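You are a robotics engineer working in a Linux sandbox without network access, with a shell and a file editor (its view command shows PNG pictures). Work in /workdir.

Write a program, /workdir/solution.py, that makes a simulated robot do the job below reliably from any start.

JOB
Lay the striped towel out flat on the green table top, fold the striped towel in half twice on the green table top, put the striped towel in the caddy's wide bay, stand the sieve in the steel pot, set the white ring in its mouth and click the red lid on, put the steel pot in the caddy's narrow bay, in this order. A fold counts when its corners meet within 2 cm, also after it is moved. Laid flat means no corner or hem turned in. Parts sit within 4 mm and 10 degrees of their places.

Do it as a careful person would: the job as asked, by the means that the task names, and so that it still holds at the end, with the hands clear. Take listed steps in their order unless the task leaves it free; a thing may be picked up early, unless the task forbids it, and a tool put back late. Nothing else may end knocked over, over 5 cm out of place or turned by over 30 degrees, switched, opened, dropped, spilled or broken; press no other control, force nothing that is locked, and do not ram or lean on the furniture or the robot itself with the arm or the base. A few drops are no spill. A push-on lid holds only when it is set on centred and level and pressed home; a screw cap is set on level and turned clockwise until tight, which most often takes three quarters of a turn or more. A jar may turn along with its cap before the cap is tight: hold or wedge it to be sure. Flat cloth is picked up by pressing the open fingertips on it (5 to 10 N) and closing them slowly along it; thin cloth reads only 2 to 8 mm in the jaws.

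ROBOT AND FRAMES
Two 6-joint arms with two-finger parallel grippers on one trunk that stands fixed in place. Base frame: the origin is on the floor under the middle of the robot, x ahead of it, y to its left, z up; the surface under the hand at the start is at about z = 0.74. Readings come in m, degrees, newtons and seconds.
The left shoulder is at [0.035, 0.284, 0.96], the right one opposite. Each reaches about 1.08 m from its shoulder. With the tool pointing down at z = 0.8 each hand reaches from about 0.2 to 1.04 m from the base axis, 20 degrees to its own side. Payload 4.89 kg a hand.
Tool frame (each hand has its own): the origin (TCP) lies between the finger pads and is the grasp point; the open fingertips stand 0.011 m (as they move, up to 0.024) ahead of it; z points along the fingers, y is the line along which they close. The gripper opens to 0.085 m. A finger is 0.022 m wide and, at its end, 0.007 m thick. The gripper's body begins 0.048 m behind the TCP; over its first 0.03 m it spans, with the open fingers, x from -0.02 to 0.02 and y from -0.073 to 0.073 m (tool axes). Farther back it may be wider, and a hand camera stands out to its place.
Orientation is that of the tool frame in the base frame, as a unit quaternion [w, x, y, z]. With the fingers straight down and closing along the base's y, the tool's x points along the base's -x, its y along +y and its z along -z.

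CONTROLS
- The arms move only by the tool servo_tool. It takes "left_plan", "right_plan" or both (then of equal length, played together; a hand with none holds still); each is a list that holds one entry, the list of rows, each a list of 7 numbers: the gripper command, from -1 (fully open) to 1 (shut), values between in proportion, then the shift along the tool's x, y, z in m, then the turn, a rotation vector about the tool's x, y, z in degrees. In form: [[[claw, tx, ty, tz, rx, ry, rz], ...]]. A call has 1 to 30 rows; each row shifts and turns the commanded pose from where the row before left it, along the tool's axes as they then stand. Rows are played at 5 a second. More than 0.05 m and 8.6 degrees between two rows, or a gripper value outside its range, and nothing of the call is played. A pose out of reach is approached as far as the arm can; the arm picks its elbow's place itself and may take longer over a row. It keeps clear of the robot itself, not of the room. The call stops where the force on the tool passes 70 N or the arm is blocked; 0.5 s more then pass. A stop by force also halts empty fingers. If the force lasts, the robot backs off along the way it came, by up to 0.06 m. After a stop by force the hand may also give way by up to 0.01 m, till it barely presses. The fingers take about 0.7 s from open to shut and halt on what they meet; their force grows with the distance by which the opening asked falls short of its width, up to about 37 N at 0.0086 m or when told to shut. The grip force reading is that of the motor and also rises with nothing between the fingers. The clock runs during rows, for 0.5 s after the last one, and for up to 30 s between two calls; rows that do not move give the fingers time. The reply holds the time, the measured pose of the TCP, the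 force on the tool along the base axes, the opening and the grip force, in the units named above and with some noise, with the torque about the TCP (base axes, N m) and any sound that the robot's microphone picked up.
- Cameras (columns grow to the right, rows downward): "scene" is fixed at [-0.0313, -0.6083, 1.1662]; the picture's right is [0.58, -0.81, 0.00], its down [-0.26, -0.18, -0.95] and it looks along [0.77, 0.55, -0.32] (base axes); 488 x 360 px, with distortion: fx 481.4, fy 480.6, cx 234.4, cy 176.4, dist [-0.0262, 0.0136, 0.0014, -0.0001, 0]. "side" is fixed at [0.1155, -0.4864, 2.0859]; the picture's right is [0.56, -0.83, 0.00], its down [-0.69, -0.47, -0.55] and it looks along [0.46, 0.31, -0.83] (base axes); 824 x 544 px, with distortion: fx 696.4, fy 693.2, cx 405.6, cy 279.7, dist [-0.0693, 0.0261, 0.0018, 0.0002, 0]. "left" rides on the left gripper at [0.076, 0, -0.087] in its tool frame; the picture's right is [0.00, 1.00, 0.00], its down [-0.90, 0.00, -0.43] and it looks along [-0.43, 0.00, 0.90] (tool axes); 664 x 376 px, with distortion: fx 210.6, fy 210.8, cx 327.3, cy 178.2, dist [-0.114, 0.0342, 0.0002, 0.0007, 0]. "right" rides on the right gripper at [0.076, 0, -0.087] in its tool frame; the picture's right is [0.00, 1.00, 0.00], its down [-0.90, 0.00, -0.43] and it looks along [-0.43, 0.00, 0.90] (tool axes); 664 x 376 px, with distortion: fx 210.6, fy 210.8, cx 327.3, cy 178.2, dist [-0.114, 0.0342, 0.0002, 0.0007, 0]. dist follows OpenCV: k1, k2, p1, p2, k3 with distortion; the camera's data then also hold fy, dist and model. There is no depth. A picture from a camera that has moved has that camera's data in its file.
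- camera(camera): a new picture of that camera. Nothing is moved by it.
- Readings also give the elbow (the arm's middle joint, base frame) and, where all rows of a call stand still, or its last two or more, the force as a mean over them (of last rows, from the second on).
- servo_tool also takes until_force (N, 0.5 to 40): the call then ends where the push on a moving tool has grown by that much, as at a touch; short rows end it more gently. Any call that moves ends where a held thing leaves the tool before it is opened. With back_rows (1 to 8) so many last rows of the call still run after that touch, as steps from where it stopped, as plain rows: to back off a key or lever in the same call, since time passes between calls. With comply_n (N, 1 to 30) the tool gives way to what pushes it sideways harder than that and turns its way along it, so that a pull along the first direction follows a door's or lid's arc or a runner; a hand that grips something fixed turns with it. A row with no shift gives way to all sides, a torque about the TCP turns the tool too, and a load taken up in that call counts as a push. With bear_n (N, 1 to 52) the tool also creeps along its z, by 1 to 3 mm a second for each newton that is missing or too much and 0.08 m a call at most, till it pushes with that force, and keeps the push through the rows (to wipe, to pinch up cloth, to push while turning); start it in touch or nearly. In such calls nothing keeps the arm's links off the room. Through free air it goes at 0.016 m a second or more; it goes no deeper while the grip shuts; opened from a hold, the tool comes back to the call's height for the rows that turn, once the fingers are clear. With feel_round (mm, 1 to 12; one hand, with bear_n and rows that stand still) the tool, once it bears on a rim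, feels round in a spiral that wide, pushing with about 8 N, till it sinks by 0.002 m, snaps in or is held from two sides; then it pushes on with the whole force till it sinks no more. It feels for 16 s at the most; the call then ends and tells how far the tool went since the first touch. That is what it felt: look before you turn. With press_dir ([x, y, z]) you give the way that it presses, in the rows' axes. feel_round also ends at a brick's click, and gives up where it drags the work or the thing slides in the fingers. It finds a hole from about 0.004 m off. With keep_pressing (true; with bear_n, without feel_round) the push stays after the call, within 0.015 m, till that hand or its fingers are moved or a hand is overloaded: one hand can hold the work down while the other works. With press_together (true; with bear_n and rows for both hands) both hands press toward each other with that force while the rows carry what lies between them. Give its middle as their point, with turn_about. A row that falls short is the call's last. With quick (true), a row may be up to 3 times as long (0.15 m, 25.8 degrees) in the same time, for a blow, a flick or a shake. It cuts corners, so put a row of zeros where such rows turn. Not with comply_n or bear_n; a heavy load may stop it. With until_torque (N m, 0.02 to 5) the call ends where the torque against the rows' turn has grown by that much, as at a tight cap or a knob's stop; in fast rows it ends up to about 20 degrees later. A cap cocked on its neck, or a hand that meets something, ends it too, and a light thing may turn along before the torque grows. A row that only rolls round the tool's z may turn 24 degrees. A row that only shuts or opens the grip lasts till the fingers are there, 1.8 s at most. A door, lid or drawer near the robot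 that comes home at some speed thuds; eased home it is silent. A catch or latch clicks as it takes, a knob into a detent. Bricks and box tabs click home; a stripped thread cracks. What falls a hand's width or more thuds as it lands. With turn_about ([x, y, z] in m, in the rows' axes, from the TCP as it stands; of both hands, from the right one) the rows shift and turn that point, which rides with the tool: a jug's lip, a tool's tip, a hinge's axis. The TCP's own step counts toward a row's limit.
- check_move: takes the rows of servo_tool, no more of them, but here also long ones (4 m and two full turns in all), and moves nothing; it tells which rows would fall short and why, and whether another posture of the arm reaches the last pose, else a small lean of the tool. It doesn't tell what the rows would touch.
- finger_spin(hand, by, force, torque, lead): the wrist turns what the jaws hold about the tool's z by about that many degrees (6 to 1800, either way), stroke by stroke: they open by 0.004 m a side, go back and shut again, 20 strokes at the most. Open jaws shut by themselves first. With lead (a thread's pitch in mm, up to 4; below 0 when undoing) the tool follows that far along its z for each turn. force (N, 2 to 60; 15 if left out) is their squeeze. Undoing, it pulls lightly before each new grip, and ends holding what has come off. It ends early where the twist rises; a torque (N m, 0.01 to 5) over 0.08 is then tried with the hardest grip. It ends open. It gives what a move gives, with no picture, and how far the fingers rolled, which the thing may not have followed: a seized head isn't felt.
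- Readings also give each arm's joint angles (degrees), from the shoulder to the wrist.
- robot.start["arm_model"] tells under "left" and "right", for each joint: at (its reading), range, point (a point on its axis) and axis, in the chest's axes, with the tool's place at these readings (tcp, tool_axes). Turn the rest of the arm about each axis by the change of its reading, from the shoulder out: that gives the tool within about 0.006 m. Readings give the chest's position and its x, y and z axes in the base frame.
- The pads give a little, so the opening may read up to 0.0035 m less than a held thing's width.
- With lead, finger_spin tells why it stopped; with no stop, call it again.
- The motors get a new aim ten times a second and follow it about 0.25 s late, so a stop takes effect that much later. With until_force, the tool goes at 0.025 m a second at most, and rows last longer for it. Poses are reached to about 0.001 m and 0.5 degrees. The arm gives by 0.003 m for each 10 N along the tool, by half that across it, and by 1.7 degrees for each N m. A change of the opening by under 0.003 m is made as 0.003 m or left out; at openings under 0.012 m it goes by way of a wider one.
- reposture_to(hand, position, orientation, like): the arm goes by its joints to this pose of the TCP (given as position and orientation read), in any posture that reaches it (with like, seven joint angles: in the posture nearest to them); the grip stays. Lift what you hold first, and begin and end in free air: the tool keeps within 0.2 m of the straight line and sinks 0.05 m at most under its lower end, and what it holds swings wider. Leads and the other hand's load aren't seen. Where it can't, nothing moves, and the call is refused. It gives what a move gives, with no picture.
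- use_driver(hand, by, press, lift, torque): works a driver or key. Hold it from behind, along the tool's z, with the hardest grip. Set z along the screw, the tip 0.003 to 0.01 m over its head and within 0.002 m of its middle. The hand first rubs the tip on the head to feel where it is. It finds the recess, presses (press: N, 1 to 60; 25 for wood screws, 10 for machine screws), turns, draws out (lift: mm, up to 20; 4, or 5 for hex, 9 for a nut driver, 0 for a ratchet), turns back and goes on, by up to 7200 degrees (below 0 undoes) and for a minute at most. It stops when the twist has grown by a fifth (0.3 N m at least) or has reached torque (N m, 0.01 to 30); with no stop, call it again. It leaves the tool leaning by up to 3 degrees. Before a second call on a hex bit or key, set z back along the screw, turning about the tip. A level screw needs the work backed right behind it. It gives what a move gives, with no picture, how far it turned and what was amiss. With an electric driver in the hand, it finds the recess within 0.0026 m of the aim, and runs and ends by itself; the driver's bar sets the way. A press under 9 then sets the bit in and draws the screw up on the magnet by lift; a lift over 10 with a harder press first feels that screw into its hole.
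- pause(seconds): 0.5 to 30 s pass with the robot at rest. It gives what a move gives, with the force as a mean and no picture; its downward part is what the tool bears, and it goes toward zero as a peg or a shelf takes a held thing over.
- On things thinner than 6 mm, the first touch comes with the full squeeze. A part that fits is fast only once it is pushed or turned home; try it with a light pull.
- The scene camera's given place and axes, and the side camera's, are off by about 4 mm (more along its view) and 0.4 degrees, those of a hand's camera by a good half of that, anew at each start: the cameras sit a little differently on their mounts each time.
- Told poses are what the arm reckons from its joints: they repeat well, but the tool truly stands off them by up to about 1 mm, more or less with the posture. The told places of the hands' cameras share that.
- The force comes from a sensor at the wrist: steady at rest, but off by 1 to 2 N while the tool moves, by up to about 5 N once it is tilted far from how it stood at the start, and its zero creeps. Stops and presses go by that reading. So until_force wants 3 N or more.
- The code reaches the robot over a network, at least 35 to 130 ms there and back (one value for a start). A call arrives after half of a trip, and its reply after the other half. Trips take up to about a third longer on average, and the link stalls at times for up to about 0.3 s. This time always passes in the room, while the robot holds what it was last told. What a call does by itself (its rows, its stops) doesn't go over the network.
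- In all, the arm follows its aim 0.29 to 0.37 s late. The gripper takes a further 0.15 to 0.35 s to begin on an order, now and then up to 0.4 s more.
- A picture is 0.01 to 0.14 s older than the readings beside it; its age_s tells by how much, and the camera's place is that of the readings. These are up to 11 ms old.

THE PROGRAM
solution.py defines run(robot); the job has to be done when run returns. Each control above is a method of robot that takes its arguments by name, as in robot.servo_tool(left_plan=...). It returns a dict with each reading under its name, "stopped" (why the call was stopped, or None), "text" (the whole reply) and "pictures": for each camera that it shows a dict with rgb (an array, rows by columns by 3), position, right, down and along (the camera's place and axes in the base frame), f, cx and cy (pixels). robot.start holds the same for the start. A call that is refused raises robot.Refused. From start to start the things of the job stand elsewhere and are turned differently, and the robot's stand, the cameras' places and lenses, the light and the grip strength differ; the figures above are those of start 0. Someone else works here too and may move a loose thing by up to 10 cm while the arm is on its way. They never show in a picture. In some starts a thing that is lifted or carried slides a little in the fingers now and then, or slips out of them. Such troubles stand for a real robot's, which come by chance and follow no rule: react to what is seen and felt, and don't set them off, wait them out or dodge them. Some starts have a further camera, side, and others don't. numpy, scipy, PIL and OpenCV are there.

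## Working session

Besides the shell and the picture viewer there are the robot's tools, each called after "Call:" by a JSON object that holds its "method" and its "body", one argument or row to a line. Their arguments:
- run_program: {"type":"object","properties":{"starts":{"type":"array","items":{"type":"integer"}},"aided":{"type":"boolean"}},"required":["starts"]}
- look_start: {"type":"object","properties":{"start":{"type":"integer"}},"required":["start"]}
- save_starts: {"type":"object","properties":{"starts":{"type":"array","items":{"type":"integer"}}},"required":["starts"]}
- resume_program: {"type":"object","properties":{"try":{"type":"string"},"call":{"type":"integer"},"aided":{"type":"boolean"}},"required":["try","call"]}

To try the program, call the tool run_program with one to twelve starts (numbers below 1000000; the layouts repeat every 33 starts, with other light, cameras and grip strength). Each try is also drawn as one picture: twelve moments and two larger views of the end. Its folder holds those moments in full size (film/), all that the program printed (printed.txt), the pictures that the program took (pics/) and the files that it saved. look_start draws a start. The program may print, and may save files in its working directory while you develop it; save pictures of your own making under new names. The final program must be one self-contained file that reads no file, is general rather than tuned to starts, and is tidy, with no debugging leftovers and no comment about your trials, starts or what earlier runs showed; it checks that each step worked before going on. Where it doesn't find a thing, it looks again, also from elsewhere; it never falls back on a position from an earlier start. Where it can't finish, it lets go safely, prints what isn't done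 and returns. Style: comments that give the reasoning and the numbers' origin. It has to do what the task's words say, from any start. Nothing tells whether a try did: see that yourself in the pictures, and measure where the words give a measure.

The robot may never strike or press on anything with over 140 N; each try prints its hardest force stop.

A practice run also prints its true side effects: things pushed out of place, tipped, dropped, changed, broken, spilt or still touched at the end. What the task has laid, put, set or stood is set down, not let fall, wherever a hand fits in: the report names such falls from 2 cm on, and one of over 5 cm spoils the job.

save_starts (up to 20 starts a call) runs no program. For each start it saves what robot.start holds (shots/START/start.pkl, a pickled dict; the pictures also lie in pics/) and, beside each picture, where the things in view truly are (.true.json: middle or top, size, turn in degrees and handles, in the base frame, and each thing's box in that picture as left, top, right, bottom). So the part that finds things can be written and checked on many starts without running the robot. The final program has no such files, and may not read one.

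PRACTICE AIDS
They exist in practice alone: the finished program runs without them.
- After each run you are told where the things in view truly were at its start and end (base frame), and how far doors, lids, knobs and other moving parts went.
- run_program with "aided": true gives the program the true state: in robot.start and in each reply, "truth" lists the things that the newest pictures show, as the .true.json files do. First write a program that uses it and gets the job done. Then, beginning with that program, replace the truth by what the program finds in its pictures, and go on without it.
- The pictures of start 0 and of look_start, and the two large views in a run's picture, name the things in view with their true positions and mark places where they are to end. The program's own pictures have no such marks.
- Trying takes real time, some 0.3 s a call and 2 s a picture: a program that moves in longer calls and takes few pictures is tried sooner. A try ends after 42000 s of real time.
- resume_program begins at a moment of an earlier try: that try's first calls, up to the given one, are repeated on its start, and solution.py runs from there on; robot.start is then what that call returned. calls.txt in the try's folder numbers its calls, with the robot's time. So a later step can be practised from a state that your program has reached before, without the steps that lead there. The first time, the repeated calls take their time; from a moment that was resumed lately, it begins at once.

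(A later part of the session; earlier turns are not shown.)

```bash
cd /workdir; sed -n 345,535p src/d_towel.py
```

```text
        # Two clean corners a full hem apart need no stretching.
        clean = min(c.score for c in ends) > 0.45 and dist(left.xy, right.xy) > TOWEL_LONG - 0.005
        inward = unit(left.short + right.short)
        if clean and inward[0] > 0.95 and self.in_lane(left.xy, right.xy) and self.lay_by_faces(left.xy, right.xy, inward):
            return
        pinches = hem_pinches(ends)
        log('hem', clean, [(c.xy.round(3).tolist(), round(float(c.score), 2)) for c in ends], [(round(p.yaw), p.lean) for p in pinches])  #DBG
        if all(p.possible() for p in pinches) and self.hover(*pinches) and self.pinch(*pinches):
            swing = 90 - bearing(left.xy - right.xy)
            self.lay({p.hand: p.yaw + swing for p in pinches}, dist(pinches[0].anchor, pinches[1].anchor), stretch=not clean)

    def in_lane(self, left, right):
        """Whether hands at these two places keep clear of the other things on the table."""
        return self.right + 0.015 < right[1] and left[1] < self.left - 0.015

    def fetch(self, towel):
        """Brings the towel back from the caddy or from among the parts. It is pinched where it is
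        widest, at a height that is found by touch, and lifted straight up until it hangs free."""
        arms = self.arms
        depth = cv2.distanceTransform(towel.mask.astype(np.uint8), cv2.DIST_L2, 3)
        widest = towel.view.xy[depth > 0.9 * depth.max()]
        centre = widest[np.linalg.norm(widest - towel.centre, axis=1).argmin()]
        side = across(heading(radial("right", centre)))
        pinch = Pinch("right", centre - 0.022 * side, side, 0.044)
        if not pinch.possible():
            raise Trouble("the towel lies out of reach")
        pinch.level = 0.03
        self.park("left")
        self.hover(pinch)
        p = pinch.ready()[0]
        arms.move({"right": [To(p + 0.04 * UP), To(p - 0.04 * UP)]}, until_force=3)
        pinch.level += arms.pose("right")[0][2] - p[2] + 0.005
        log('fetch', centre, pinch.level)  #DBG
        if self.pinch(pinch):
            arms.move({"right": [To(*carry_pose("right", at(arms.aim["right"][0], TABLE_Z + 0.48), pinch.yaw))]})
            self.put_down()

    def start_afresh(self, towel):
        """Hangs the towel by a corner and lays it down again; gives it as it then lies."""
        corners = [c for c in towel.corners() + towel.tips()
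                   if c.xy[0] > self.front + 0.02 and c.xy[1] > self.right and corner_pinch("left", c).possible()]
        if corners:
            log('hang', corners[0].xy, corners[0].score)  #DBG
            self.hang_and_trail(corners[0])
        else:
            self.fetch(towel)
        return self.look(self.middle)

    def laid_out(self, towel):
        """Whether the towel is flat, with a long hem to the table's edge and clear of the other things."""
        near_right, near_left = towel.frame()[:2]
        return towel.shaped(1) and near_left[1] - near_right[1] > 0.95 * TOWEL_LONG and self.in_lane(near_left, near_right)

    def spread(self, towel):
        """Lays the towel out from a long hem until it is flat. Where none shows, or where that has
        stopped helping, it is hung by a corner and laid out afresh."""
        patience, smoothings = 4, 3
        while self.arms.reply["time_s"] < TIME_FOR_TOWEL:
            if self.laid_out(towel):
                if not (self.pinched and smoothings):
                    return towel
                # Pinched corners stay standing up by 1 to 2 cm. Laid over, they are drawn flat.
                near_right, near_left, far_left, far_right = towel.frame()
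                self.lay_by_faces(near_left, near_right, unit(far_left + far_right - near_left - near_right))
                towel, smoothings = self.look(self.middle), smoothings - 1
                continue
            before = towel.area
            hems = [e for e in towel.long_hems(towel.corners()) if all(p.possible() for p in hem_pinches(e))]
            if hems and patience > 0:
                self.lay_by_hem(hems[0])
                towel = self.look(self.middle)
                patience -= 1 if towel.area > min(before + 0.008, 0.88 * TOWEL_LONG * TOWEL_SHORT) else 2
            else:
                towel, patience = self.start_afresh(towel), 4
        raise Trouble("the towel doesn't lie flat")

    # ---- taking a hem by its faces. A pinch leaves a crease that stands up by 2 cm; this leaves none.

    def over(self, starts, layers, opening=0.0):
        """Brings the fingertips 5 cm over {hand: (xy, yaw)}."""
        return self.travel({h: [To(*low_pose(h, xy, layers * LAYER + 0.05, yaw, opening), opening), To()]
                            for h, (xy, yaw) in starts.items()})

    def slide(self, paths, layers):
        """Presses the fingertips on the cloth and slides it along {hand: [(xy, yaw), ...]}. The pads
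        grip it better than the layers grip each other, and those better than the table."""
        arms = self.arms

        def station(hand, place, height, rows):
            return To(*low_pose(hand, place[0], layers * PRESSED + height, place[1], arms.opening[hand]), rows=rows)

        # bear_n creeps slowly, so the rows themselves go as deep as the arm gives under its 5 N.
        arms.move({h: [station(h, path[0], 0.02, 2), station(h, path[0], 0.005, 2)] for h, path in paths.items()})
        arms.move({h: [station(h, path[0], -0.001, 1), To(rows=2)] + [station(h, p, -0.001, 3) for p in path[1:]] + [To()]
                   for h, path in paths.items()}, bear_n=5)
        arms.move({h: [To(arms.aim[h][0] + 0.015 * UP), To(arms.aim[h][0] + 0.06 * UP)] for h in paths})

    def take_at_edge(self, holds, corners, depth, layers):
        """Draws the near hem a little over the table's edge and takes it by its faces; `depth` leads
        from that hem to the far one. Gives the fingertips' places; [] if a grip was bad, None if a
        corner wasn't where it had been seen."""
        inward, along = unit(depth), across(unit(depth))
        yaws = [bearing(inward) + 90 * k.side for k in holds]
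        # A single hand pulls on the middle of the folded towel's width, so as not to turn it.
        presses = [0.045 * inward + k.side * (0.025 if len(holds) > 1 else TOWEL_SHORT / 4) * along for k in holds]
        self.over({k.hand: (c + p, yaw) for k, c, p, yaw in zip(holds, corners, presses, yaws)}, layers)
        pictures = [self.close_up(k.hand) for k in holds]
        seen = [corner_near(picture, c, -inward - k.side * along, TABLE_Z + layers * LAYER, self.front)
                for picture, k, c in zip(pictures, holds, corners)]
        if any(s is None or dist(s, c) > 0.02 for s, c in zip(seen, corners)):
            return None
        # Each hand goes by the edge as its own camera sees it.
        fronts = [edge_near(picture, self.front, s[1] - 0.03 * k.side) for picture, k, s in zip(pictures, holds, seen)]
        self.front = float(np.mean(fronts))
        grips = [s + k.side * k.inset * along for k, s in zip(holds, seen)]
        overhang = OVERHANG[layers] + self.further
        self.bite = overhang - GAP
        if len(holds) > 1:
            swing, y = -bearing(inward), (grips[0][1] + grips[1][1]) / 2
            goals = [np.array([x - overhang, y - k.side * dist(*grips) / 2]) for k, x in zip(holds, fronts)]
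        else:
            # Askew, one side of the finger comes nearer to the edge than its middle.
            x = fronts[0] - overhang - 0.011 * abs(inward[1])
            swing, goals = 0, [grips[0] + (x - grips[0][0]) / inward[0] * inward]
        spin = turn(UP, swing)[:2, :2]
        paths = {k.hand: [(s + p, yaw), (goal + spin @ (s + p - grip), yaw + swing)]
                 for k, s, p, yaw, grip, goal in zip(holds, seen, presses, yaws, grips, goals)}
        self.slide(paths, layers)
        inward = spin @ inward
        places = [goal + self.bite * inward for goal in goals]
        log('edge', fronts, [p.round(4).tolist() for p in places], bearing(inward))  #DBG
        if self.scoop(holds, places, inward, layers):
            return places
        # Pushed, cloth buckles, so it is pulled back on to the table by its far end.
        far = (dist(depth, 0) - 0.09) * inward
        paths = {h: [(path[-1][0] + far + k * inward, path[-1][1]) for k in (0, 0.045)] for h, path in paths.items()}
        self.over({h: path[0] for h, path in paths.items()}, layers)
        self.slide(paths, layers)
        return []

    def scoop(self, holds, places, inward, layers):
        """An overhanging hem droops by up to 45 degrees and doesn't slide on the pads. So the lower
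        finger goes in under it, lifts it level, and stays there while the other comes down on it."""
        arms, wide = self.arms, 0.055 + 0.005 * layers
        # Four layers that are gripped level and then bent up slide 8 mm on each other; gripped with
        # their ends bent up by 30 degrees, they come down again as they were.
        flattest = 60 if layers == 4 else 90
        near, under, shut, away = {}, {}, {}, {}
        for k, place in zip(holds, places):
            lean = next(a for a in range(flattest, 0, -2) if wrist_pitch(k.hand, *hem_pose(k.hand, place - 0.03 * inward, 0, a, inward, k.side)) < 268)

            def lower_finger(back, height, opening, rows, asked=None):
                p, axes = hem_pose(k.hand, place - back * inward, height, lean, inward, k.side)
                p = p + opening / 2 * axes[:, 1] * np.sign(axes[2, 1]) + (tip_length(0) - tip_length(opening)) * axes[:, 2]
                return To(p, axes, opening if asked is None else asked, rows)

            high = To(*hem_pose(k.hand, place - 0.04 * inward, 0.08, 35, inward, k.side), wide)
            # The top is 25 mm thick; any lower, the fingertip could hook under it.
            near[k.hand] = [high, lower_finger(0.028, -0.023, wide, 2), To()]
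            under[k.hand] = [lower_finger(-0.002, -0.023, wide, 3), To(), lower_finger(0, 0.001, wide, 4)]
            # The gripper follows some two rows later than the arm, so it is sent off as much earlier.
            shut[k.hand] = [To(opening=2 / 3 * wide, rows=2), lower_finger(0, 0.001, wide / 3, 4, 0), lower_finger(0, layers * LAYER / 2, 0, 2), To()]
            away[k.hand] = [To(opening=wide), To(at(place - 0.06 * inward, TABLE_Z + 0.01), rows=3), high]
            log('   lean', k.hand, lean)  #DBG
        arms.move(near, quick=True)
        if arms.move(under):
            dbg_pics(arms, list(under))  #DBG
            arms.move(shut)
            dbg_pics(arms, list(under))  #DBG
            if any(arms.width(h) > 0.0065 for h in shut):
                arms.pause()
            # A hem that drooped too far has rolled up in the jaws and reads 9 mm or more. Too little
            # means that a layer was too short to be caught.
            rolled = max(map(arms.width, shut)) > 0.0065 + 0.0005 * layers
            if not rolled and min(map(arms.width, shut)) > LEAST_GRIP[layers]:
                self.further = 0.0
                return True
            self.further = np.clip(self.further + (-0.003 if rolled else 0.003), -0.005, 0.006)
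        arms.move(away)
        return False

    @staticmethod
    def lift(hold, place, inward, height, ahead=0.0):
        """The way up from the edge. The fingers keep in line with the cloth, which hangs as a chain does."""
        return [To(*hem_pose(hold.hand, place + ahead * h / height * inward, h, lean, inward, hold.side), rows=3)
                for h, lean in ((0.03, 48), (0.075, 28), (height, 12))]

    def set_down(self, hands, way):
        """Opens and draws the jaws off a hem that is held just over its place. The lower finger lays it over."""
        arms, way = self.arms, 0.028 * unit(way)
        arms.move({h: [To(opening=0.02), To(), To(arms.aim[h][0] + way, rows=4), To(arms.aim[h][0] + way + 0.05 * UP, rows=2)]
```

```bash
cd /workdir; cat src/c_see.py
```

```text
# ----------------------------------------------------------------------------------------------
# Seeing the table: a hand camera's picture is redrawn as a map of a level plane.
# ----------------------------------------------------------------------------------------------

# Where the open gripper stands in its own camera's picture (left half; the right is its mirror).
OWN_FINGER = np.array([(0, 376), (0, 362), (122, 262), (172, 246), (226, 198), (263, 198),
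                       (263, 252), (246, 292), (262, 303), (332, 303), (332, 376)])


def disc(radius_px):
    size = 2 * int(round(radius_px)) + 1
    return cv2.getStructuringElement(cv2.MORPH_ELLIPSE, (size, size))


def grow(mask, radius_px):
    return cv2.dilate(mask.astype(np.uint8), disc(radius_px)) > 0


def shrink(mask, radius_px):
    return cv2.erode(mask.astype(np.uint8), disc(radius_px)) > 0


def blobs(mask, least_px):
    count, labels, stats, _ = cv2.connectedComponentsWithStats(mask.astype(np.uint8))
    return [labels == i for i in range(1, count) if stats[i, cv2.CC_STAT_AREA] >= least_px]


def outline(mask):
    """The (row, column) pixels round the mask's largest blob."""
    contours, _ = cv2.findContours(mask.astype(np.uint8), cv2.RETR_EXTERNAL, cv2.CHAIN_APPROX_NONE)
    return max(contours, key=cv2.contourArea)[:, 0, ::-1]


def filled(mask):
    out = np.zeros(mask.shape, np.uint8)
    contours, _ = cv2.findContours(mask.astype(np.uint8), cv2.RETR_EXTERNAL, cv2.CHAIN_APPROX_NONE)
    cv2.drawContours(out, contours, -1, 1, -1)
    return out > 0


class Map:
    """A picture redrawn on the plane at height z; rows run along x, columns along y.

    Colours are judged by logarithms of channel ratios, taken relative to the table's own colour,
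    which drops out brightness, shadows and the camera's colour cast.
    """

    def __init__(self, picture, z=TABLE_Z + 0.002, box=(0.5, 1.26, -0.56, 0.86), cell=0.002, jaws_open=True):
        self.origin, self.cell = np.array([box[0], box[2]]), cell
        self.eye = np.asarray(picture["position"], float)
        xs, ys = np.arange(box[0], box[1], cell), np.arange(box[2], box[3], cell)
        self.xy = np.stack(np.meshgrid(xs, ys, indexing="ij"), -1)
        points = np.dstack([self.xy, np.full(self.xy.shape[:2], z)])
        uv = np.nan_to_num(project(picture, points), nan=-9).astype(np.float32)
        rgb = picture["rgb"]
        free = np.ones(rgb.shape[:2], np.uint8)
        mirror = np.array([rgb.shape[1] - 9, 0]) + OWN_FINGER * [-1, 1]
        for side in (OWN_FINGER, mirror) if jaws_open else ():
            cv2.fillPoly(free, [side.astype(np.int32)], 0)
        self.seen = shrink(cv2.remap(free, uv, None, cv2.INTER_NEAREST), 1)
        self.rgb = cv2.remap(rgb, uv, None, cv2.INTER_LINEAR)
        green, warm, light = self.tones(self.rgb)
        g, w, li = self.tones(rgb)
        top = (g > 0.1) & (w < 0.25) & (li > np.log(50)) & (free > 0)
        if top.sum() < 500:
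            top = free > 0
        self.green = green / max(np.median(g[top]), 0.1)    # 1 on the table, 0 on grey and blue
        self.warm = warm - np.median(w[top])                # red over blue
        self.light = light - np.median(li[top])
        self.table = self.seen & (self.green > 0.5) & (np.abs(self.warm) < 0.27)
        self.brass = (self.green > 0.55) & (self.warm > 0.27)
        self.red = (self.green < -1.2) & (self.warm > 0.7)

    @staticmethod
    def tones(rgb):
        r, g, b = np.moveaxis(np.log(cv2.GaussianBlur(rgb.astype(np.float32), (0, 0), 0.6) + 4), -1, 0)
        return g - (r + b) / 2, r - b, (r + g + b) / 3

    def px(self, metres):
        return metres / self.cell

    def place(self, pixels):
        return self.origin + np.asarray(pixels) * self.cell

    def sample(self, layer, xy):
        """The layer's values at places (any shape, last axis x and y)."""
        i = np.rint((np.asarray(xy) - self.origin) / self.cell).astype(int)
        return layer[np.clip(i[..., 0], 0, layer.shape[0] - 1), np.clip(i[..., 1], 0, layer.shape[1] - 1)]

    def cloth(self):
        """What is white or blue, or a stain on white; specks and lines under 4 mm are left out."""
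        # Stains are as warm as wood or yellow cloth, but under 4 cm across.
        others = blobs(self.seen & (self.warm > 0.36), 0.0015 / self.cell ** 2)
        cloth = ((self.green < 0.5) | (self.light > 0.4) | (self.warm < -0.33)) & self.seen & (self.light > -0.75)
        if others:
            cloth &= ~grow(np.any(others, 0), self.px(0.002))
        return grow(shrink(cloth, self.px(0.002)), self.px(0.002)) & cloth

    def front_edge(self, y):
        """The x of the table's front edge near y. The camera has to be over the table: from in front,
        the edge's face and the shelf below it would be taken for the top."""
        top = self.top() & self.table & (np.abs(self.xy[..., 1] - y) < 0.2)
        return float(np.percentile(self.xy[top.argmax(0), 0, 0][top.any(0)], 30)) - self.cell / 2

    def top(self):
        """The table top with all that stands on it: the hull of the large green patches."""
        patches = blobs(shrink(self.table, self.px(0.006)), 0.01 / self.cell ** 2)
        out = np.zeros(self.table.shape, np.uint8)
        if patches:
            points = np.argwhere(grow(np.any(patches, 0), self.px(0.006)))[:, ::-1]
            cv2.fillConvexPoly(out, cv2.convexHull(points.astype(np.int32)), 1)
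        return out > 0


# ----------------------------------------------------------------------------------------------
# Seeing the towel
# ----------------------------------------------------------------------------------------------

# Measured on the flat towel: its size, and the band that holds the two blue stripes, as distances
# from a short hem.
TOWEL_LONG, TOWEL_SHORT = 0.40, 0.27
STRIPES = (0.025, 0.053)


def patch(us, vs):
    return np.array([(u, v) for u in us for v in vs]) / 1000


class Corner:
    """A corner of the towel, with the directions in which its short and its long hem leave it."""

    def __init__(self, xy, short, long, score):
        self.xy, self.short, self.long, self.score = xy, short, long, score
        self.inward = unit(short + long)


class Towel:
    """The towel's silhouette in a map: the blob of cloth that has most blue."""

    def __init__(self, view):
        self.view = view
        top = view.top()
        cloth = view.cloth() & top
        self.blue = cloth & (view.warm < -0.25) & (view.green < 0.6)
        # In a heap the stripes may all be hidden; then the largest bright blob is taken.
        bright = cloth & (view.light > 0.25)
        worth = [((b & self.blue).sum() + 0.02 * (b & bright).sum(), b) for b in blobs(cloth, 0.004 / view.cell ** 2)]
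        merit, best = max(worth, key=lambda w: w[0], default=(0, None))
        self.found = merit * view.cell ** 2 > 1e-4
        if not self.found:
            return
        self.mask = filled(best)
        self.blue &= self.mask
        self.white = self.mask & ~self.blue
        self.bare = view.seen & ~self.mask
        self.rim = view.place(outline(self.mask))
        self.area = self.mask.sum() * view.cell ** 2
        self.centre = view.xy[self.mask].mean(0)
        self.whole = not (grow(self.mask, 4) & ~view.seen).any()
        self.obstacles = shrink(top & view.seen & ~view.table & ~grow(self.mask, view.px(0.008)), 1)

    def share(self, layer, origin, u, v, points):
        """The share of a patch (in the axes u and v from origin) that lies on the layer."""
        return float(self.view.sample(layer, origin + points[:, :1] * u + points[:, 1:] * v).mean())

    def corners(self):
        """Corners on the silhouette, best first.

        A corner shows a white hem, then the stripes running out at the long hem, and table along
        both hems. That pattern is tried at every convex place of the rim, in every direction and
        mirrored; the product of the parts' shares is the score.
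        """
        inner = np.arange(5, 30, 6)
        parts = [(self.white, patch(inner, (5, 10, 15, 20)), 1.0),
                 (self.blue, patch(inner, (28, 31, 46, 49)), 0.85),
                 (self.white, patch(inner, (59, 65)), 1.0),
                 (self.bare, patch(np.arange(-2, 32, 6), (-5, -10)), 1.0),
                 (self.bare, patch((-5, -10), np.arange(0, 54, 7)), 1.0)]
        ring = np.array([heading(a) for a in range(0, 360, 20)]) * 0.012
        convex = self.view.sample(self.mask, self.rim[:, None] + ring).mean(1) < 0.42
        spots = self.rim[convex]
        angles = np.arange(0, 360, 6)
        u = np.array([heading(a) for a in angles] * 2)
        v = np.array([heading(a + side) for side in (90, -90) for a in angles])
        score = np.ones((len(spots), len(u)))
        for layer, points, full in parts:
            offsets = points[None, :, :1] * u[:, None] + points[None, :, 1:] * v[:, None]
            score *= np.minimum(1, self.view.sample(layer, spots[:, None, None] + offsets).mean(-1) / full)
        out = []
        while score.size and score.max() > 0.3:
            i = score.max(1).argmax()
            near = np.linalg.norm(spots - spots[i], axis=1) < 0.03
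            best = score[i].max()
            # Neighbouring places and directions that fit about as well are averaged.
            same = (u @ u[score[i].argmax()] > 0.9) & (v @ v[score[i].argmax()] > 0.9)
            weight = np.maximum(score - 0.85 * best, 0) * near[:, None] * same
            short = unit(weight.sum(0) @ u)
            out.append(Corner(weight.sum(1) @ spots / weight.sum(), short, unit(weight.sum(0) @ v), best))
            score[near] = 0
        return out

    def tip(self, xy):
        """A place on the rim as a makeshift corner that points away from the cloth round it."""
        near = self.view.xy[self.mask & (np.linalg.norm(self.view.xy - xy, axis=-1) < 0.04)]
        inward = bearing(near.mean(0) - xy)
        return Corner(np.asarray(xy, float), heading(inward - 45), heading(inward + 45), 0.0)

    def tips(self):
        """The silhouette's outermost places, farthest from its middle first."""
        places = [self.rim[(self.rim @ heading(a)).argmax()] for a in range(0, 360, 45)]
        return [self.tip(p) for p in sorted(places, key=lambda p: -dist(p, self.centre))]

    def stripe_run(self, corner):
        """How much of the two stripes runs on unbroken from a corner; 1 is the whole short hem."""
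        _, labels = cv2.connectedComponents(self.blue.astype(np.uint8), connectivity=4)
        points = patch((10, 20, 30), np.arange(22, 58, 2))
        own = np.unique(self.view.sample(labels, corner.xy + points[:, :1] * corner.short + points[:, 1:] * corner.long))
        run = (self.view.xy[np.isin(labels, own[own > 0])] - corner.xy) @ corner.short
        counts = np.histogram(run, np.arange(0.01, TOWEL_SHORT - 0.02, 0.01))[0]
        return float(np.minimum(1, counts / max(1, 0.85 * np.median(counts[:8]))).mean())

    def long_hems(self, corners):
        """Pairs (left, right) of corners with a straight long hem between them, best first.

        The far end need not look like a corner: it is enough that the silhouette comes to a point
        there. Of two flaps, the one whose stripes are whole lies on top and lifts off freely.
        """
        out = []
        for c in corners:
            if c.score < 0.45:
                continue
            reach = (self.rim - c.xy) @ c.long
            reach[np.abs((self.rim - c.xy) @ c.short) > 0.065] = 0
            ends = [e for e in corners if abs(dist(e.xy, c.xy) - TOWEL_LONG) < 0.025 and e.score > 0.45
                    and unit(e.xy - c.xy) @ c.long > 0.98 and e.long @ c.long < -0.9]
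            end = ends[0] if ends else self.tip(self.rim[reach.argmax()])
            along = unit(end.xy - c.xy)
            inward = across(along) * np.sign(across(along) @ c.short)
            covered = self.share(self.mask, c.xy, along, inward, patch(np.arange(30, 350, 10), (18,)))
            striped = self.share(self.blue, end.xy, -along, inward, patch(np.arange(15, 70, 3), (0, 6, 12, 18)))
            log('   cand', c.xy, round(c.score, 2), dist(end.xy, c.xy), covered, striped, self.stripe_run(c))  #DBG
            # An end that shows stripes may be curled in further than one that doesn't.
            if not (-0.06 if striped > 0.07 else -0.03) < dist(end.xy, c.xy) - TOWEL_LONG < 0.04 or covered < 0.9:
                continue
            end = Corner(end.xy, inward, -along, end.score)
            merit = 0.2 * c.score + end.score + 6 * self.stripe_run(c) + 0.2 * (striped > 0.07)
            # The hem that trailed behind in the last lay is the near one, and the likelier to be clean.
            merit += 0.4 * (inward[0] > 0.9) - 30 * max(0, TOWEL_LONG + 0.005 - dist(end.xy, c.xy)) * (end.score > 0)
            if abs(along[1]) > 0.3:
                out.append((merit, sorted((c, end), key=lambda k: -k.xy[1])))
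        return [pair for _, pair in sorted(out, key=lambda o: -o[0])]

    def frame(self):
        """The corners of the four-sided figure fitted to the rim: near right, near left, far left,
        far right. Lines are fitted to the middle of each side, as the corners are blurred."""
        box = cv2.boxPoints(cv2.minAreaRect((self.rim * 1000).astype(np.float32))).astype(float) / 1000
        box = box[np.argsort([bearing(p - box.mean(0)) % 360 for p in box])][[2, 1, 0, 3]]
        lines = []
        for a, b in zip(box, np.roll(box, -1, 0)):
            u = unit(b - a)
            along, off = (self.rim - a) @ u / dist(a, b), np.abs((self.rim - a) @ across(u))
            side = self.rim[(along > 0.05) & (along < 0.95) & (off < 0.025)]
            if len(side) < 5:
                return box
            ux, uy, x, y = cv2.fitLine((side * 1000).astype(np.float32), cv2.DIST_L1, 0, 0.01, 0.01).ravel()
            if abs(u @ [ux, uy]) < 0.8:
                return box
            lines.append((across([ux, uy]), across([ux, uy]) @ [x, y] / 1000))
        return np.array([np.linalg.solve([m[0], n[0]], [m[1], n[1]]) for m, n in zip(lines[-1:] + lines, lines)], float)

    def misfit(self):
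        """How far the rim falls short of the fitted figure, anywhere along it."""
        frame = self.frame()
        sides = np.concatenate([np.linspace(a, b, 30) for a, b in zip(frame, np.roll(frame, -1, 0))])
        return np.linalg.norm(sides[:, None] - self.rim, axis=-1).min(1).max()

    def shaped(self, layers):
        """Whether the silhouette is that of the flat towel (1 layer) or of a neat fold (2 or 4).
        A hem that misses its mate by 2 cm makes the folded side 1 cm longer."""
        frame = self.frame()
        sides = np.sort(np.linalg.norm(frame - np.roll(frame, -1, 0), axis=1))
        # Blur adds some 4 mm all round, and the towel stays a little stretched where it is laid.
        wanted = 1.03 * np.repeat([TOWEL_SHORT / min(layers, 2), TOWEL_LONG / max(layers / 2, 1)], 2)
        over = {1: (0.012, 0.012), 2: (0.009, 0.019), 4: (0.011, 0.013)}[layers]
        log('shape?', layers, sides.astype(float), self.misfit(), self.recess())  #DBG
        fits = (sides > wanted - 0.014).all() and (sides < wanted + np.repeat(over, 2)).all()
        return fits and self.misfit() < (0.009 if layers == 1 else 0.013) and (layers < 4 or self.recess() < 0.016)

    def open_end(self):
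        """The direction in which the twice folded towel has its hems: that of its stripes."""
        a, b, c, d = self.frame()
        length = unit(max((b + c - a - d, c + d - a - b), key=np.linalg.norm))
        return length if ((self.view.xy[self.blue] - self.centre) @ length).sum() > 0 else -length

    def recess(self):
        """How far the top layer of the twice folded towel ends short of those under it, at either side."""
        axes = np.array([self.open_end(), across(self.open_end())]).T
        cloth, blue = [(self.view.xy[layer] - self.centre) @ axes for layer in (self.mask, self.blue)]
        gaps = []
        for side in (-0.045, 0.045):
            ends = [points[np.abs(points[:, 1] - side) < 0.015, 0] for points in (cloth, blue)]
            if not all(map(len, ends)):
                return np.inf
            gaps.append(np.percentile(ends[0], 99.5) - np.percentile(ends[1], 98) - STRIPES[0])
        return max(gaps)


def mount_error(picture):
    """How far a hand camera sits off its told place, as (right, down), from a picture of the shut jaws.
    It is some 2 mm, and a fold would double that. The slit between the grey pads gives the one
    direction, and the edge where they end the other."""
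    # That edge is at (0.011, 0, -0.0135) in the tool frame, which is this far down and along from the camera.
    down, along = 0.027, 0.0943
    u, v = project(picture, picture["position"] + down * picture["down"] + along * picture["along"])
    grey = cv2.GaussianBlur(picture["rgb"].mean(2).astype(np.float32), (0, 0), 0.7)

    def mean(columns, rows):
        return cv2.remap(grey, *np.float32(np.meshgrid(columns, rows)), cv2.INTER_LINEAR).mean()

    steps, rows = np.arange(-14, 14, 0.25), v - np.arange(14, 27)
    slit = max(u + steps, key=lambda c: min(mean(c - 3, rows), mean(c + 3, rows)) - mean(c, rows))
    columns = slit + np.array([-8, -6, -4, 4, 6, 8])
    end = max(v + steps, key=lambda r: mean(columns, r - 1) - mean(columns, r + 1))
    return np.array([u - slit, v - end]) * along / picture["f"]


def corner_near(picture, guess, pointing, z, front):
    """From a close picture: the corner of the cloth near `guess` that points along `pointing`, or None."""
    box = (guess[0] - 0.08, guess[0] + 0.08, guess[1] - 0.08, guess[1] + 0.08)
    view = Map(picture, z, box, cell=0.001, jaws_open=False)
    # The steel things are as grey as the cloth, so only the patch that lies behind the corner counts.
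    behind = np.linalg.norm(view.xy - guess + 0.025 * unit(pointing), axis=-1) < 0.02
    cloth = max(blobs(view.cloth() & (view.xy[..., 0] > front), 0.0005 / view.cell ** 2), key=lambda b: (b & behind).sum(), default=None)
    if cloth is None:
        return None
    cloth &= np.linalg.norm(view.xy - guess, axis=-1) < 0.045
    if not cloth.any():
        return None
    points = view.xy[cloth]
    reach = points @ unit(pointing)
    # Blur rounds the corner off by about 2 mm.
    corner = points[reach > reach.max() - 0.0015].mean(0) + 0.002 * unit(pointing)
    # Round a true corner about a quarter is cloth, and most of the rest is bare table.
    ring = corner + 0.012 * np.array([heading(a) for a in range(0, 360, 10)])
    bare = view.sample(view.table, ring) | (ring[:, 0] < front + 0.002)
    dbg_corner(view, cloth, guess, corner, bare.mean())  #DBG
    return corner if bare.mean() > 0.4 and dist(corner, guess) < 0.04 else None


def height_at(picture, corner):
    """From a low picture: how high the cloth stands over the table within 12 mm of a far corner.
    Each ray that meets cloth is followed to where it passes the corner."""
    view = Map(picture, TABLE_Z, (corner[0] - 0.06, corner[0] + 0.18, corner[1] - 0.04, corner[1] + 0.04), cell=0.001)
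    cloth = max(blobs(view.cloth(), 0.0005 / view.cell ** 2), key=np.sum, default=view.seen)
    rays, ahead = view.xy[cloth] - view.eye[:2], corner - view.eye[:2]
    part = ahead @ ahead / (rays @ ahead)
    near = np.abs(part * (rays @ across(unit(ahead)))) < 0.012
    return (view.eye[2] - TABLE_Z) * (1 - part[near].min(initial=1))


def edge_near(picture, front, y):
    """From a close picture taken over the table: the x of its front edge at y, or `front` if it is hidden."""
    view = Map(picture, TABLE_Z, (front - 0.015, front + 0.015, y - 0.01, y + 0.01), cell=0.0005, jaws_open=False)
    on_top = view.table.mean(1) > 0.5
    # The floor's colour bleeds 2 mm into the top's.
    return front - 0.017 + view.cell * (~on_top).sum() if on_top[-6:].all() and not on_top[2:8].any() else front
```

```bash
cd /workdir; cat src/y_main.py src/z_debug.py dev/build.py; cat src/b_move.py
```

```text
# ----------------------------------------------------------------------------------------------
# The job
# ----------------------------------------------------------------------------------------------

def run(robot):
    VAR.update(variant())  #DBG
    arms = Arms(robot)
    pot = PotJob(arms)
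    towel = TowelJob(arms, pot.find_caddy)
    steps = [("folding the towel and putting it in the wide bay", towel.do, towel.put_down),
             ("putting the pot together", pot.assemble, pot.let_go),
             ("putting the pot in the narrow bay", pot.stow, pot.let_go)]
    for done, (_, step, let_go) in enumerate(steps):
        try:
            step()
        except (Trouble, robot.Refused) as trouble:
            print(f"Stopped, as {trouble}. Not done:", "; ".join(name for name, *_ in steps[done:]))
            log('TROUBLE', trouble)  #DBG
            arms.aim_at_readings()
            let_go()
            break
    else:
        print("The job is done.")
        log('DONE')  #DBG
    towel.park(*HANDS)
def draw_towel(t, corners=(), label='', marks=(), box=(0.58,1.14,-0.14,0.58), k=1.0):
    v=t.view; im=v.rgb[:,:,::-1].copy(); im[~v.seen]//=3
    im=cv2.resize(im,None,fx=k,fy=k,interpolation=cv2.INTER_CUBIC)
    P=lambda xy:(int(round(((xy[1]-v.origin[1])/v.cell+.5)*k-.5)),int(round(((xy[0]-v.origin[0])/v.cell+.5)*k-.5)))
    if t.found:
        cv2.polylines(im,[np.array([P(p) for p in t.rim])],True,(255,0,255),1)
        for c in corners:
            cv2.line(im,P(c.xy),P(c.xy+0.03*c.short),(0,0,255),1); cv2.line(im,P(c.xy),P(c.xy+0.05*c.long),(0,255,255),1)
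            cv2.putText(im,f'{c.score:.2f}',P(c.xy-0.02*c.inward-[0,0.02]),0,0.35,(0,0,0),1)
    for m in marks: cv2.circle(im,P(m),3,(0,0,255),1)
    a=P((box[0],box[2])); b=P((box[1],box[3])); im=im[max(a[1],0):b[1],max(a[0],0):b[0]].copy()
    cv2.putText(im,label,(3,12),0,0.4,(0,0,0),3); cv2.putText(im,label,(3,12),0,0.4,(0,255,255),1)
    return im


import time as _time, os as _os, json as _json
np.set_printoptions(precision=4, suppress=True, linewidth=200)
_DBG = {'n': 0, 't': 0.0, 'k': 0, 'quiet': False}
RESUME = False
VAR = {}
def log(*a):
    if _DBG['quiet']: return
    with open('log.txt', 'a') as f:
        print(*[np.round(x, 4).tolist() if isinstance(x, (np.ndarray, np.floating, float)) else x for x in a], file=f)
def dbg_call(arms, what, hands):
    r = arms.reply; _DBG['n'] += 1
    extra = [l for l in r['text'].split('\n') if not l.startswith(('left_', 'right_', 'chest', 'time_s')) and 'joints allow' not in l]
    log(f"[{_DBG['n']}] t={r['time_s']} +{r['time_s']-_DBG['t']:.1f} {what}", *[f"| {h[0]} {r[h+'_position']} e={np.round(1000*(arms.pose(h)[0]-arms.aim[h][0]),1).tolist()} F={np.round(arms.force(h),1).tolist()} w={r[h+'_gripper_width']}" for h in hands], *(['!!', r['stopped']] if r['stopped'] else []), *extra)
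    _DBG['t'] = r['time_s']
    if r['time_s'] > VAR.get('limit', 1e9): VAR['limit'] = 1e9; raise Trouble('dev time limit')
def dbg_picture(camera, r):
    _DBG['n'] += 1; log(f"[{_DBG['n']}] cam {camera}")
    _DBG['truth'] = {x['name']: x for x in r.get('truth', [])}
    for x in r.get('truth', []):
        if 'towel' in x['name'] and not _DBG.get('notowel'):
            c = np.array(x['own_corners']); d = lambda i, j: round(1000*dist(c[i], c[j]))
            log('   TRUE', c, 'open', x['lies_open'], 'top', x['top_z'], 'd01,23,03,12,02,13', [d(0,1), d(2,3), d(0,3), d(1,2), d(0,2), d(1,3)])
def dbg_truth(arms):
    if 'truth' in arms.robot.start: arms.picture('left')
def dbg_towel(t, name=''):
    _DBG['k'] += 1
    tr = _DBG.get('truth', {}).get('striped towel')
    cv2.imwrite(f"v{_DBG['n']:03d}.png", draw_towel(t, t.corners() if t.found else (), f"{_DBG['n']} {t.area/0.108:.2f}" if t.found else '', marks=tr['own_corners'] if tr else (), k=1.5))
_PN = {'sieve': 'brass sieve', 'ring': 'splash ring', 'lid': 'washer lid', 'pot': 'steel pot'}
def dbg_part(part, xy):
    t = _DBG.get('truth', {}).get(_PN[part.name])
    if t: log('   PART', part.name, 'err mm', np.round(1000*(xy - t['centre'][:2]), 1))
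def dbg_parts(arms):
    if 'truth' not in arms.robot.start: return
    arms.picture('right')
    for k, n in _PN.items():
        t = _DBG['truth'].get(n)
        if t: log('   TRUE', k, t['centre'], t['tilt'], t['foot_top_z'])
def dbg_pics(arms, cams):
    for c in cams:
        try: arms.picture(c)
        except Exception as e: log('nocam', c)
def dbg_corner(view, cloth, guess, corner, bare):
    tr = _DBG.get('truth', {}).get('striped towel')
    im = view.rgb[:, :, ::-1].copy(); k = 2
    im = cv2.resize(im, None, fx=k, fy=k, interpolation=cv2.INTER_CUBIC)
    P = lambda xy: (int(round(((xy[1]-view.origin[1])/view.cell+.5)*k-.5)), int(round(((xy[0]-view.origin[0])/view.cell+.5)*k-.5)))
    cv2.polylines(im, [np.array([P(p) for p in view.place(outline(cloth))])], True, (255, 0, 255), 1)
    cv2.circle(im, P(corner), 5, (0, 255, 255), 1)
    err = ''
    if tr:
        for c in tr['own_corners']: cv2.circle(im, P(c), 3, (0, 0, 255), 1)
        err = np.round(1000*min((corner - c[:2] for c in tr['own_corners']), key=np.linalg.norm))
    log('   corner', corner, 'vs guess', np.round(1000*(corner-guess)), 'vs true', err, 'bare', bare)
    cv2.imwrite(f"c{_DBG['n']:03d}.png", im)
def variant():
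    import fcntl
    try:
        with open('/tmp/ctr','r+') as f:
            fcntl.flock(f,fcntl.LOCK_EX); v=int(f.read()); f.seek(0); f.write(str(v+1))
        out=_json.load(open('/tmp/var.json')); out=out[v%len(out)]
    except Exception: out={}
    log(out); return out
import sys,re
final='final' in sys.argv
main=[a for a in sys.argv[1:] if a.endswith('.py')] or ['src/y_main.py']
import glob
parts=sorted(f for f in glob.glob('/workdir/src/[0a-x]_*.py'))+main+([] if final else ['/workdir/src/z_debug.py'])
s=''
for f in parts:
    t=open(f).read()
    if final: t=''.join(l for l in t.splitlines(True) if not l.rstrip().endswith('#DBG'))
    s+=t.rstrip('\n')+'\n\n\n'
s=s.rstrip('\n')+'\n'
compile(s,'solution.py','exec'); open('/workdir/solution.py','w').write(s); print(len(s.splitlines()),'lines')
# ----------------------------------------------------------------------------------------------
# Moving
# ----------------------------------------------------------------------------------------------

class To:
    """A waypoint. What is left out stays as it is; `rows` is the least time, in fifths of a second."""

    def __init__(self, p=None, axes=None, opening=None, rows=1):
        self.p, self.axes, self.opening, self.rows = p, axes, opening, rows


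class Arms:
    """Turns waypoints in the base frame into servo_tool's rows and keeps the latest readings."""

    def __init__(self, robot):
        self.robot, self.reply = robot, robot.start
        self.aim = {}
        self.aim_at_readings()
        self.opening = {h: min(OPEN, self.width(h)) for h in HANDS}
        self.opening = {h: 0.0 if self.reply[h + '_gripper_force'] > 20 else self.opening[h] for h in HANDS}  #DBG

    def aim_at_readings(self):
        self.aim.update({h: self.pose(h) for h in HANDS})

    def pose(self, hand):
        w, x, y, z = self.reply[hand + "_orientation"]
        return np.array(self.reply[hand + "_position"]), Rotation.from_quat([x, y, z, w]).as_matrix()

    def width(self, hand):
        return self.reply[hand + "_gripper_width"]

    def force(self, hand):
        return np.array(self.reply.get(hand + "_mean force", self.reply[hand + "_ft_force"]))

    def heard(self):
        return " ".join(line for line in self.reply["text"].splitlines() if line.startswith("heard"))

    def picture(self, camera):
        reply = self.robot.camera(camera=camera)
        dbg_picture(camera, reply)  #DBG
        return reply["pictures"][camera]

    def pause(self, seconds=0.5):
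        self.reply = self.robot.pause(seconds=seconds)
        dbg_call(self, 'pause', HANDS)  #DBG

    def rows(self, ways, quick):
        """The rows for {hand: [To, ...]}, with the hands' legs in step; the aims go along with them.

        Tilt and yaw are blended apart, which keeps the wrist off its stop, and wherever a pose on the
        way would be out of reach the hand leans until it isn't.
        """
        # A little under servo_tool's limits of 0.05 m and 8.6 degrees a row; quick rows may be longer.
        step, swing = (0.09, 20.0) if quick else (0.045, 8.3)
        rows = {h: [] for h in ways}

        def play(goals):
            spins = {h: Rotation.from_matrix(self.aim[h][1].T @ g[1]).as_rotvec(degrees=True) for h, g in goals.items()}
            count = max(1, int(np.ceil(max(dist(s, 0) for s in spins.values()) / swing)))
            for hand, (p, axes, opening) in goals.items():
                shift, now = (p - self.aim[hand][0]) / count, self.aim[hand][1]
                for width in np.linspace(self.opening[hand], opening, count + 1)[1:]:
                    claw = np.clip(1 - 2 * width / OPEN, -1, 1)
                    rows[hand].append([float(v) for v in (claw, *(now.T @ shift), *(spins[hand] / count))])
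                    now = now @ Rotation.from_rotvec(spins[hand] / count, degrees=True).as_matrix()
                self.aim[hand], self.opening[hand] = (p, axes), opening

        for i in range(max(map(len, ways.values()))):
            legs, count = {}, 1
            for hand, way in ways.items():
                to = way[i] if i < len(way) else To()
                start = (*self.aim[hand], self.opening[hand])
                end = [old if new is None else np.asarray(new, float) for old, new in zip(start, (to.p, to.axes, to.opening))]
                legs[hand] = [np.hstack([p, *tilt_and_yaw(hand, p, axes), width]) for p, axes, width in (start, end)]
                change = legs[hand][1] - legs[hand][0]
                twist = np.hypot(np.degrees(dist(change[3:6], 0)), change[6])
                count = max(count, to.rows, int(np.ceil(max(dist(change[:3], 0) / step, 1.1 * twist / swing))))
            for part in np.linspace(0, 1, count + 1)[1:]:
                goals = {}
                for hand, (start, end) in legs.items():
                    x = start + part * (end - start)
                    axes = Rotation.from_rotvec(x[3:6]).as_matrix() @ hand_axes(x[6])
                    goals[hand] = x[:3], within_reach(hand, x[:3], axes, spare=0.006), x[7]
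                play(goals)
        return rows

    def move(self, ways, **options):
        """Plays {hand: [To, ...]}. True if nothing cut the move short."""
        rows = self.rows(ways, options.get("quick"))
        whole = True
        for first in range(0, len(next(iter(rows.values()))), 30):
            plans = {h + "_plan": [r[first:first + 30]] for h, r in rows.items()}
            self.reply = self.robot.servo_tool(**plans, **options)
            dbg_call(self, f'{len(next(iter(plans.values()))[0])} rows {options or ""}', ways)  #DBG
            if self.reply["stopped"] or "out of reach" in self.reply["text"]:
                whole = False
                break
        for hand in ways:
            # Rows go on from the robot's last aim, not from the reading, so the aim is only taken
            # from the reading where the two have parted by more than the arm's lag.
            p, axes = self.pose(hand)
            off = dist(p, self.aim[hand][0])
            twist = np.degrees(Rotation.from_matrix(axes.T @ self.aim[hand][1]).magnitude())
            if "bear_n" in options:
                self.aim[hand] = p + 0.0003 * options["bear_n"] * axes[:, 2], self.aim[hand][1]
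            elif not whole or off > 0.008 or twist > 3:
                self.aim[hand] = p, axes
                whole = False
        return whole
```

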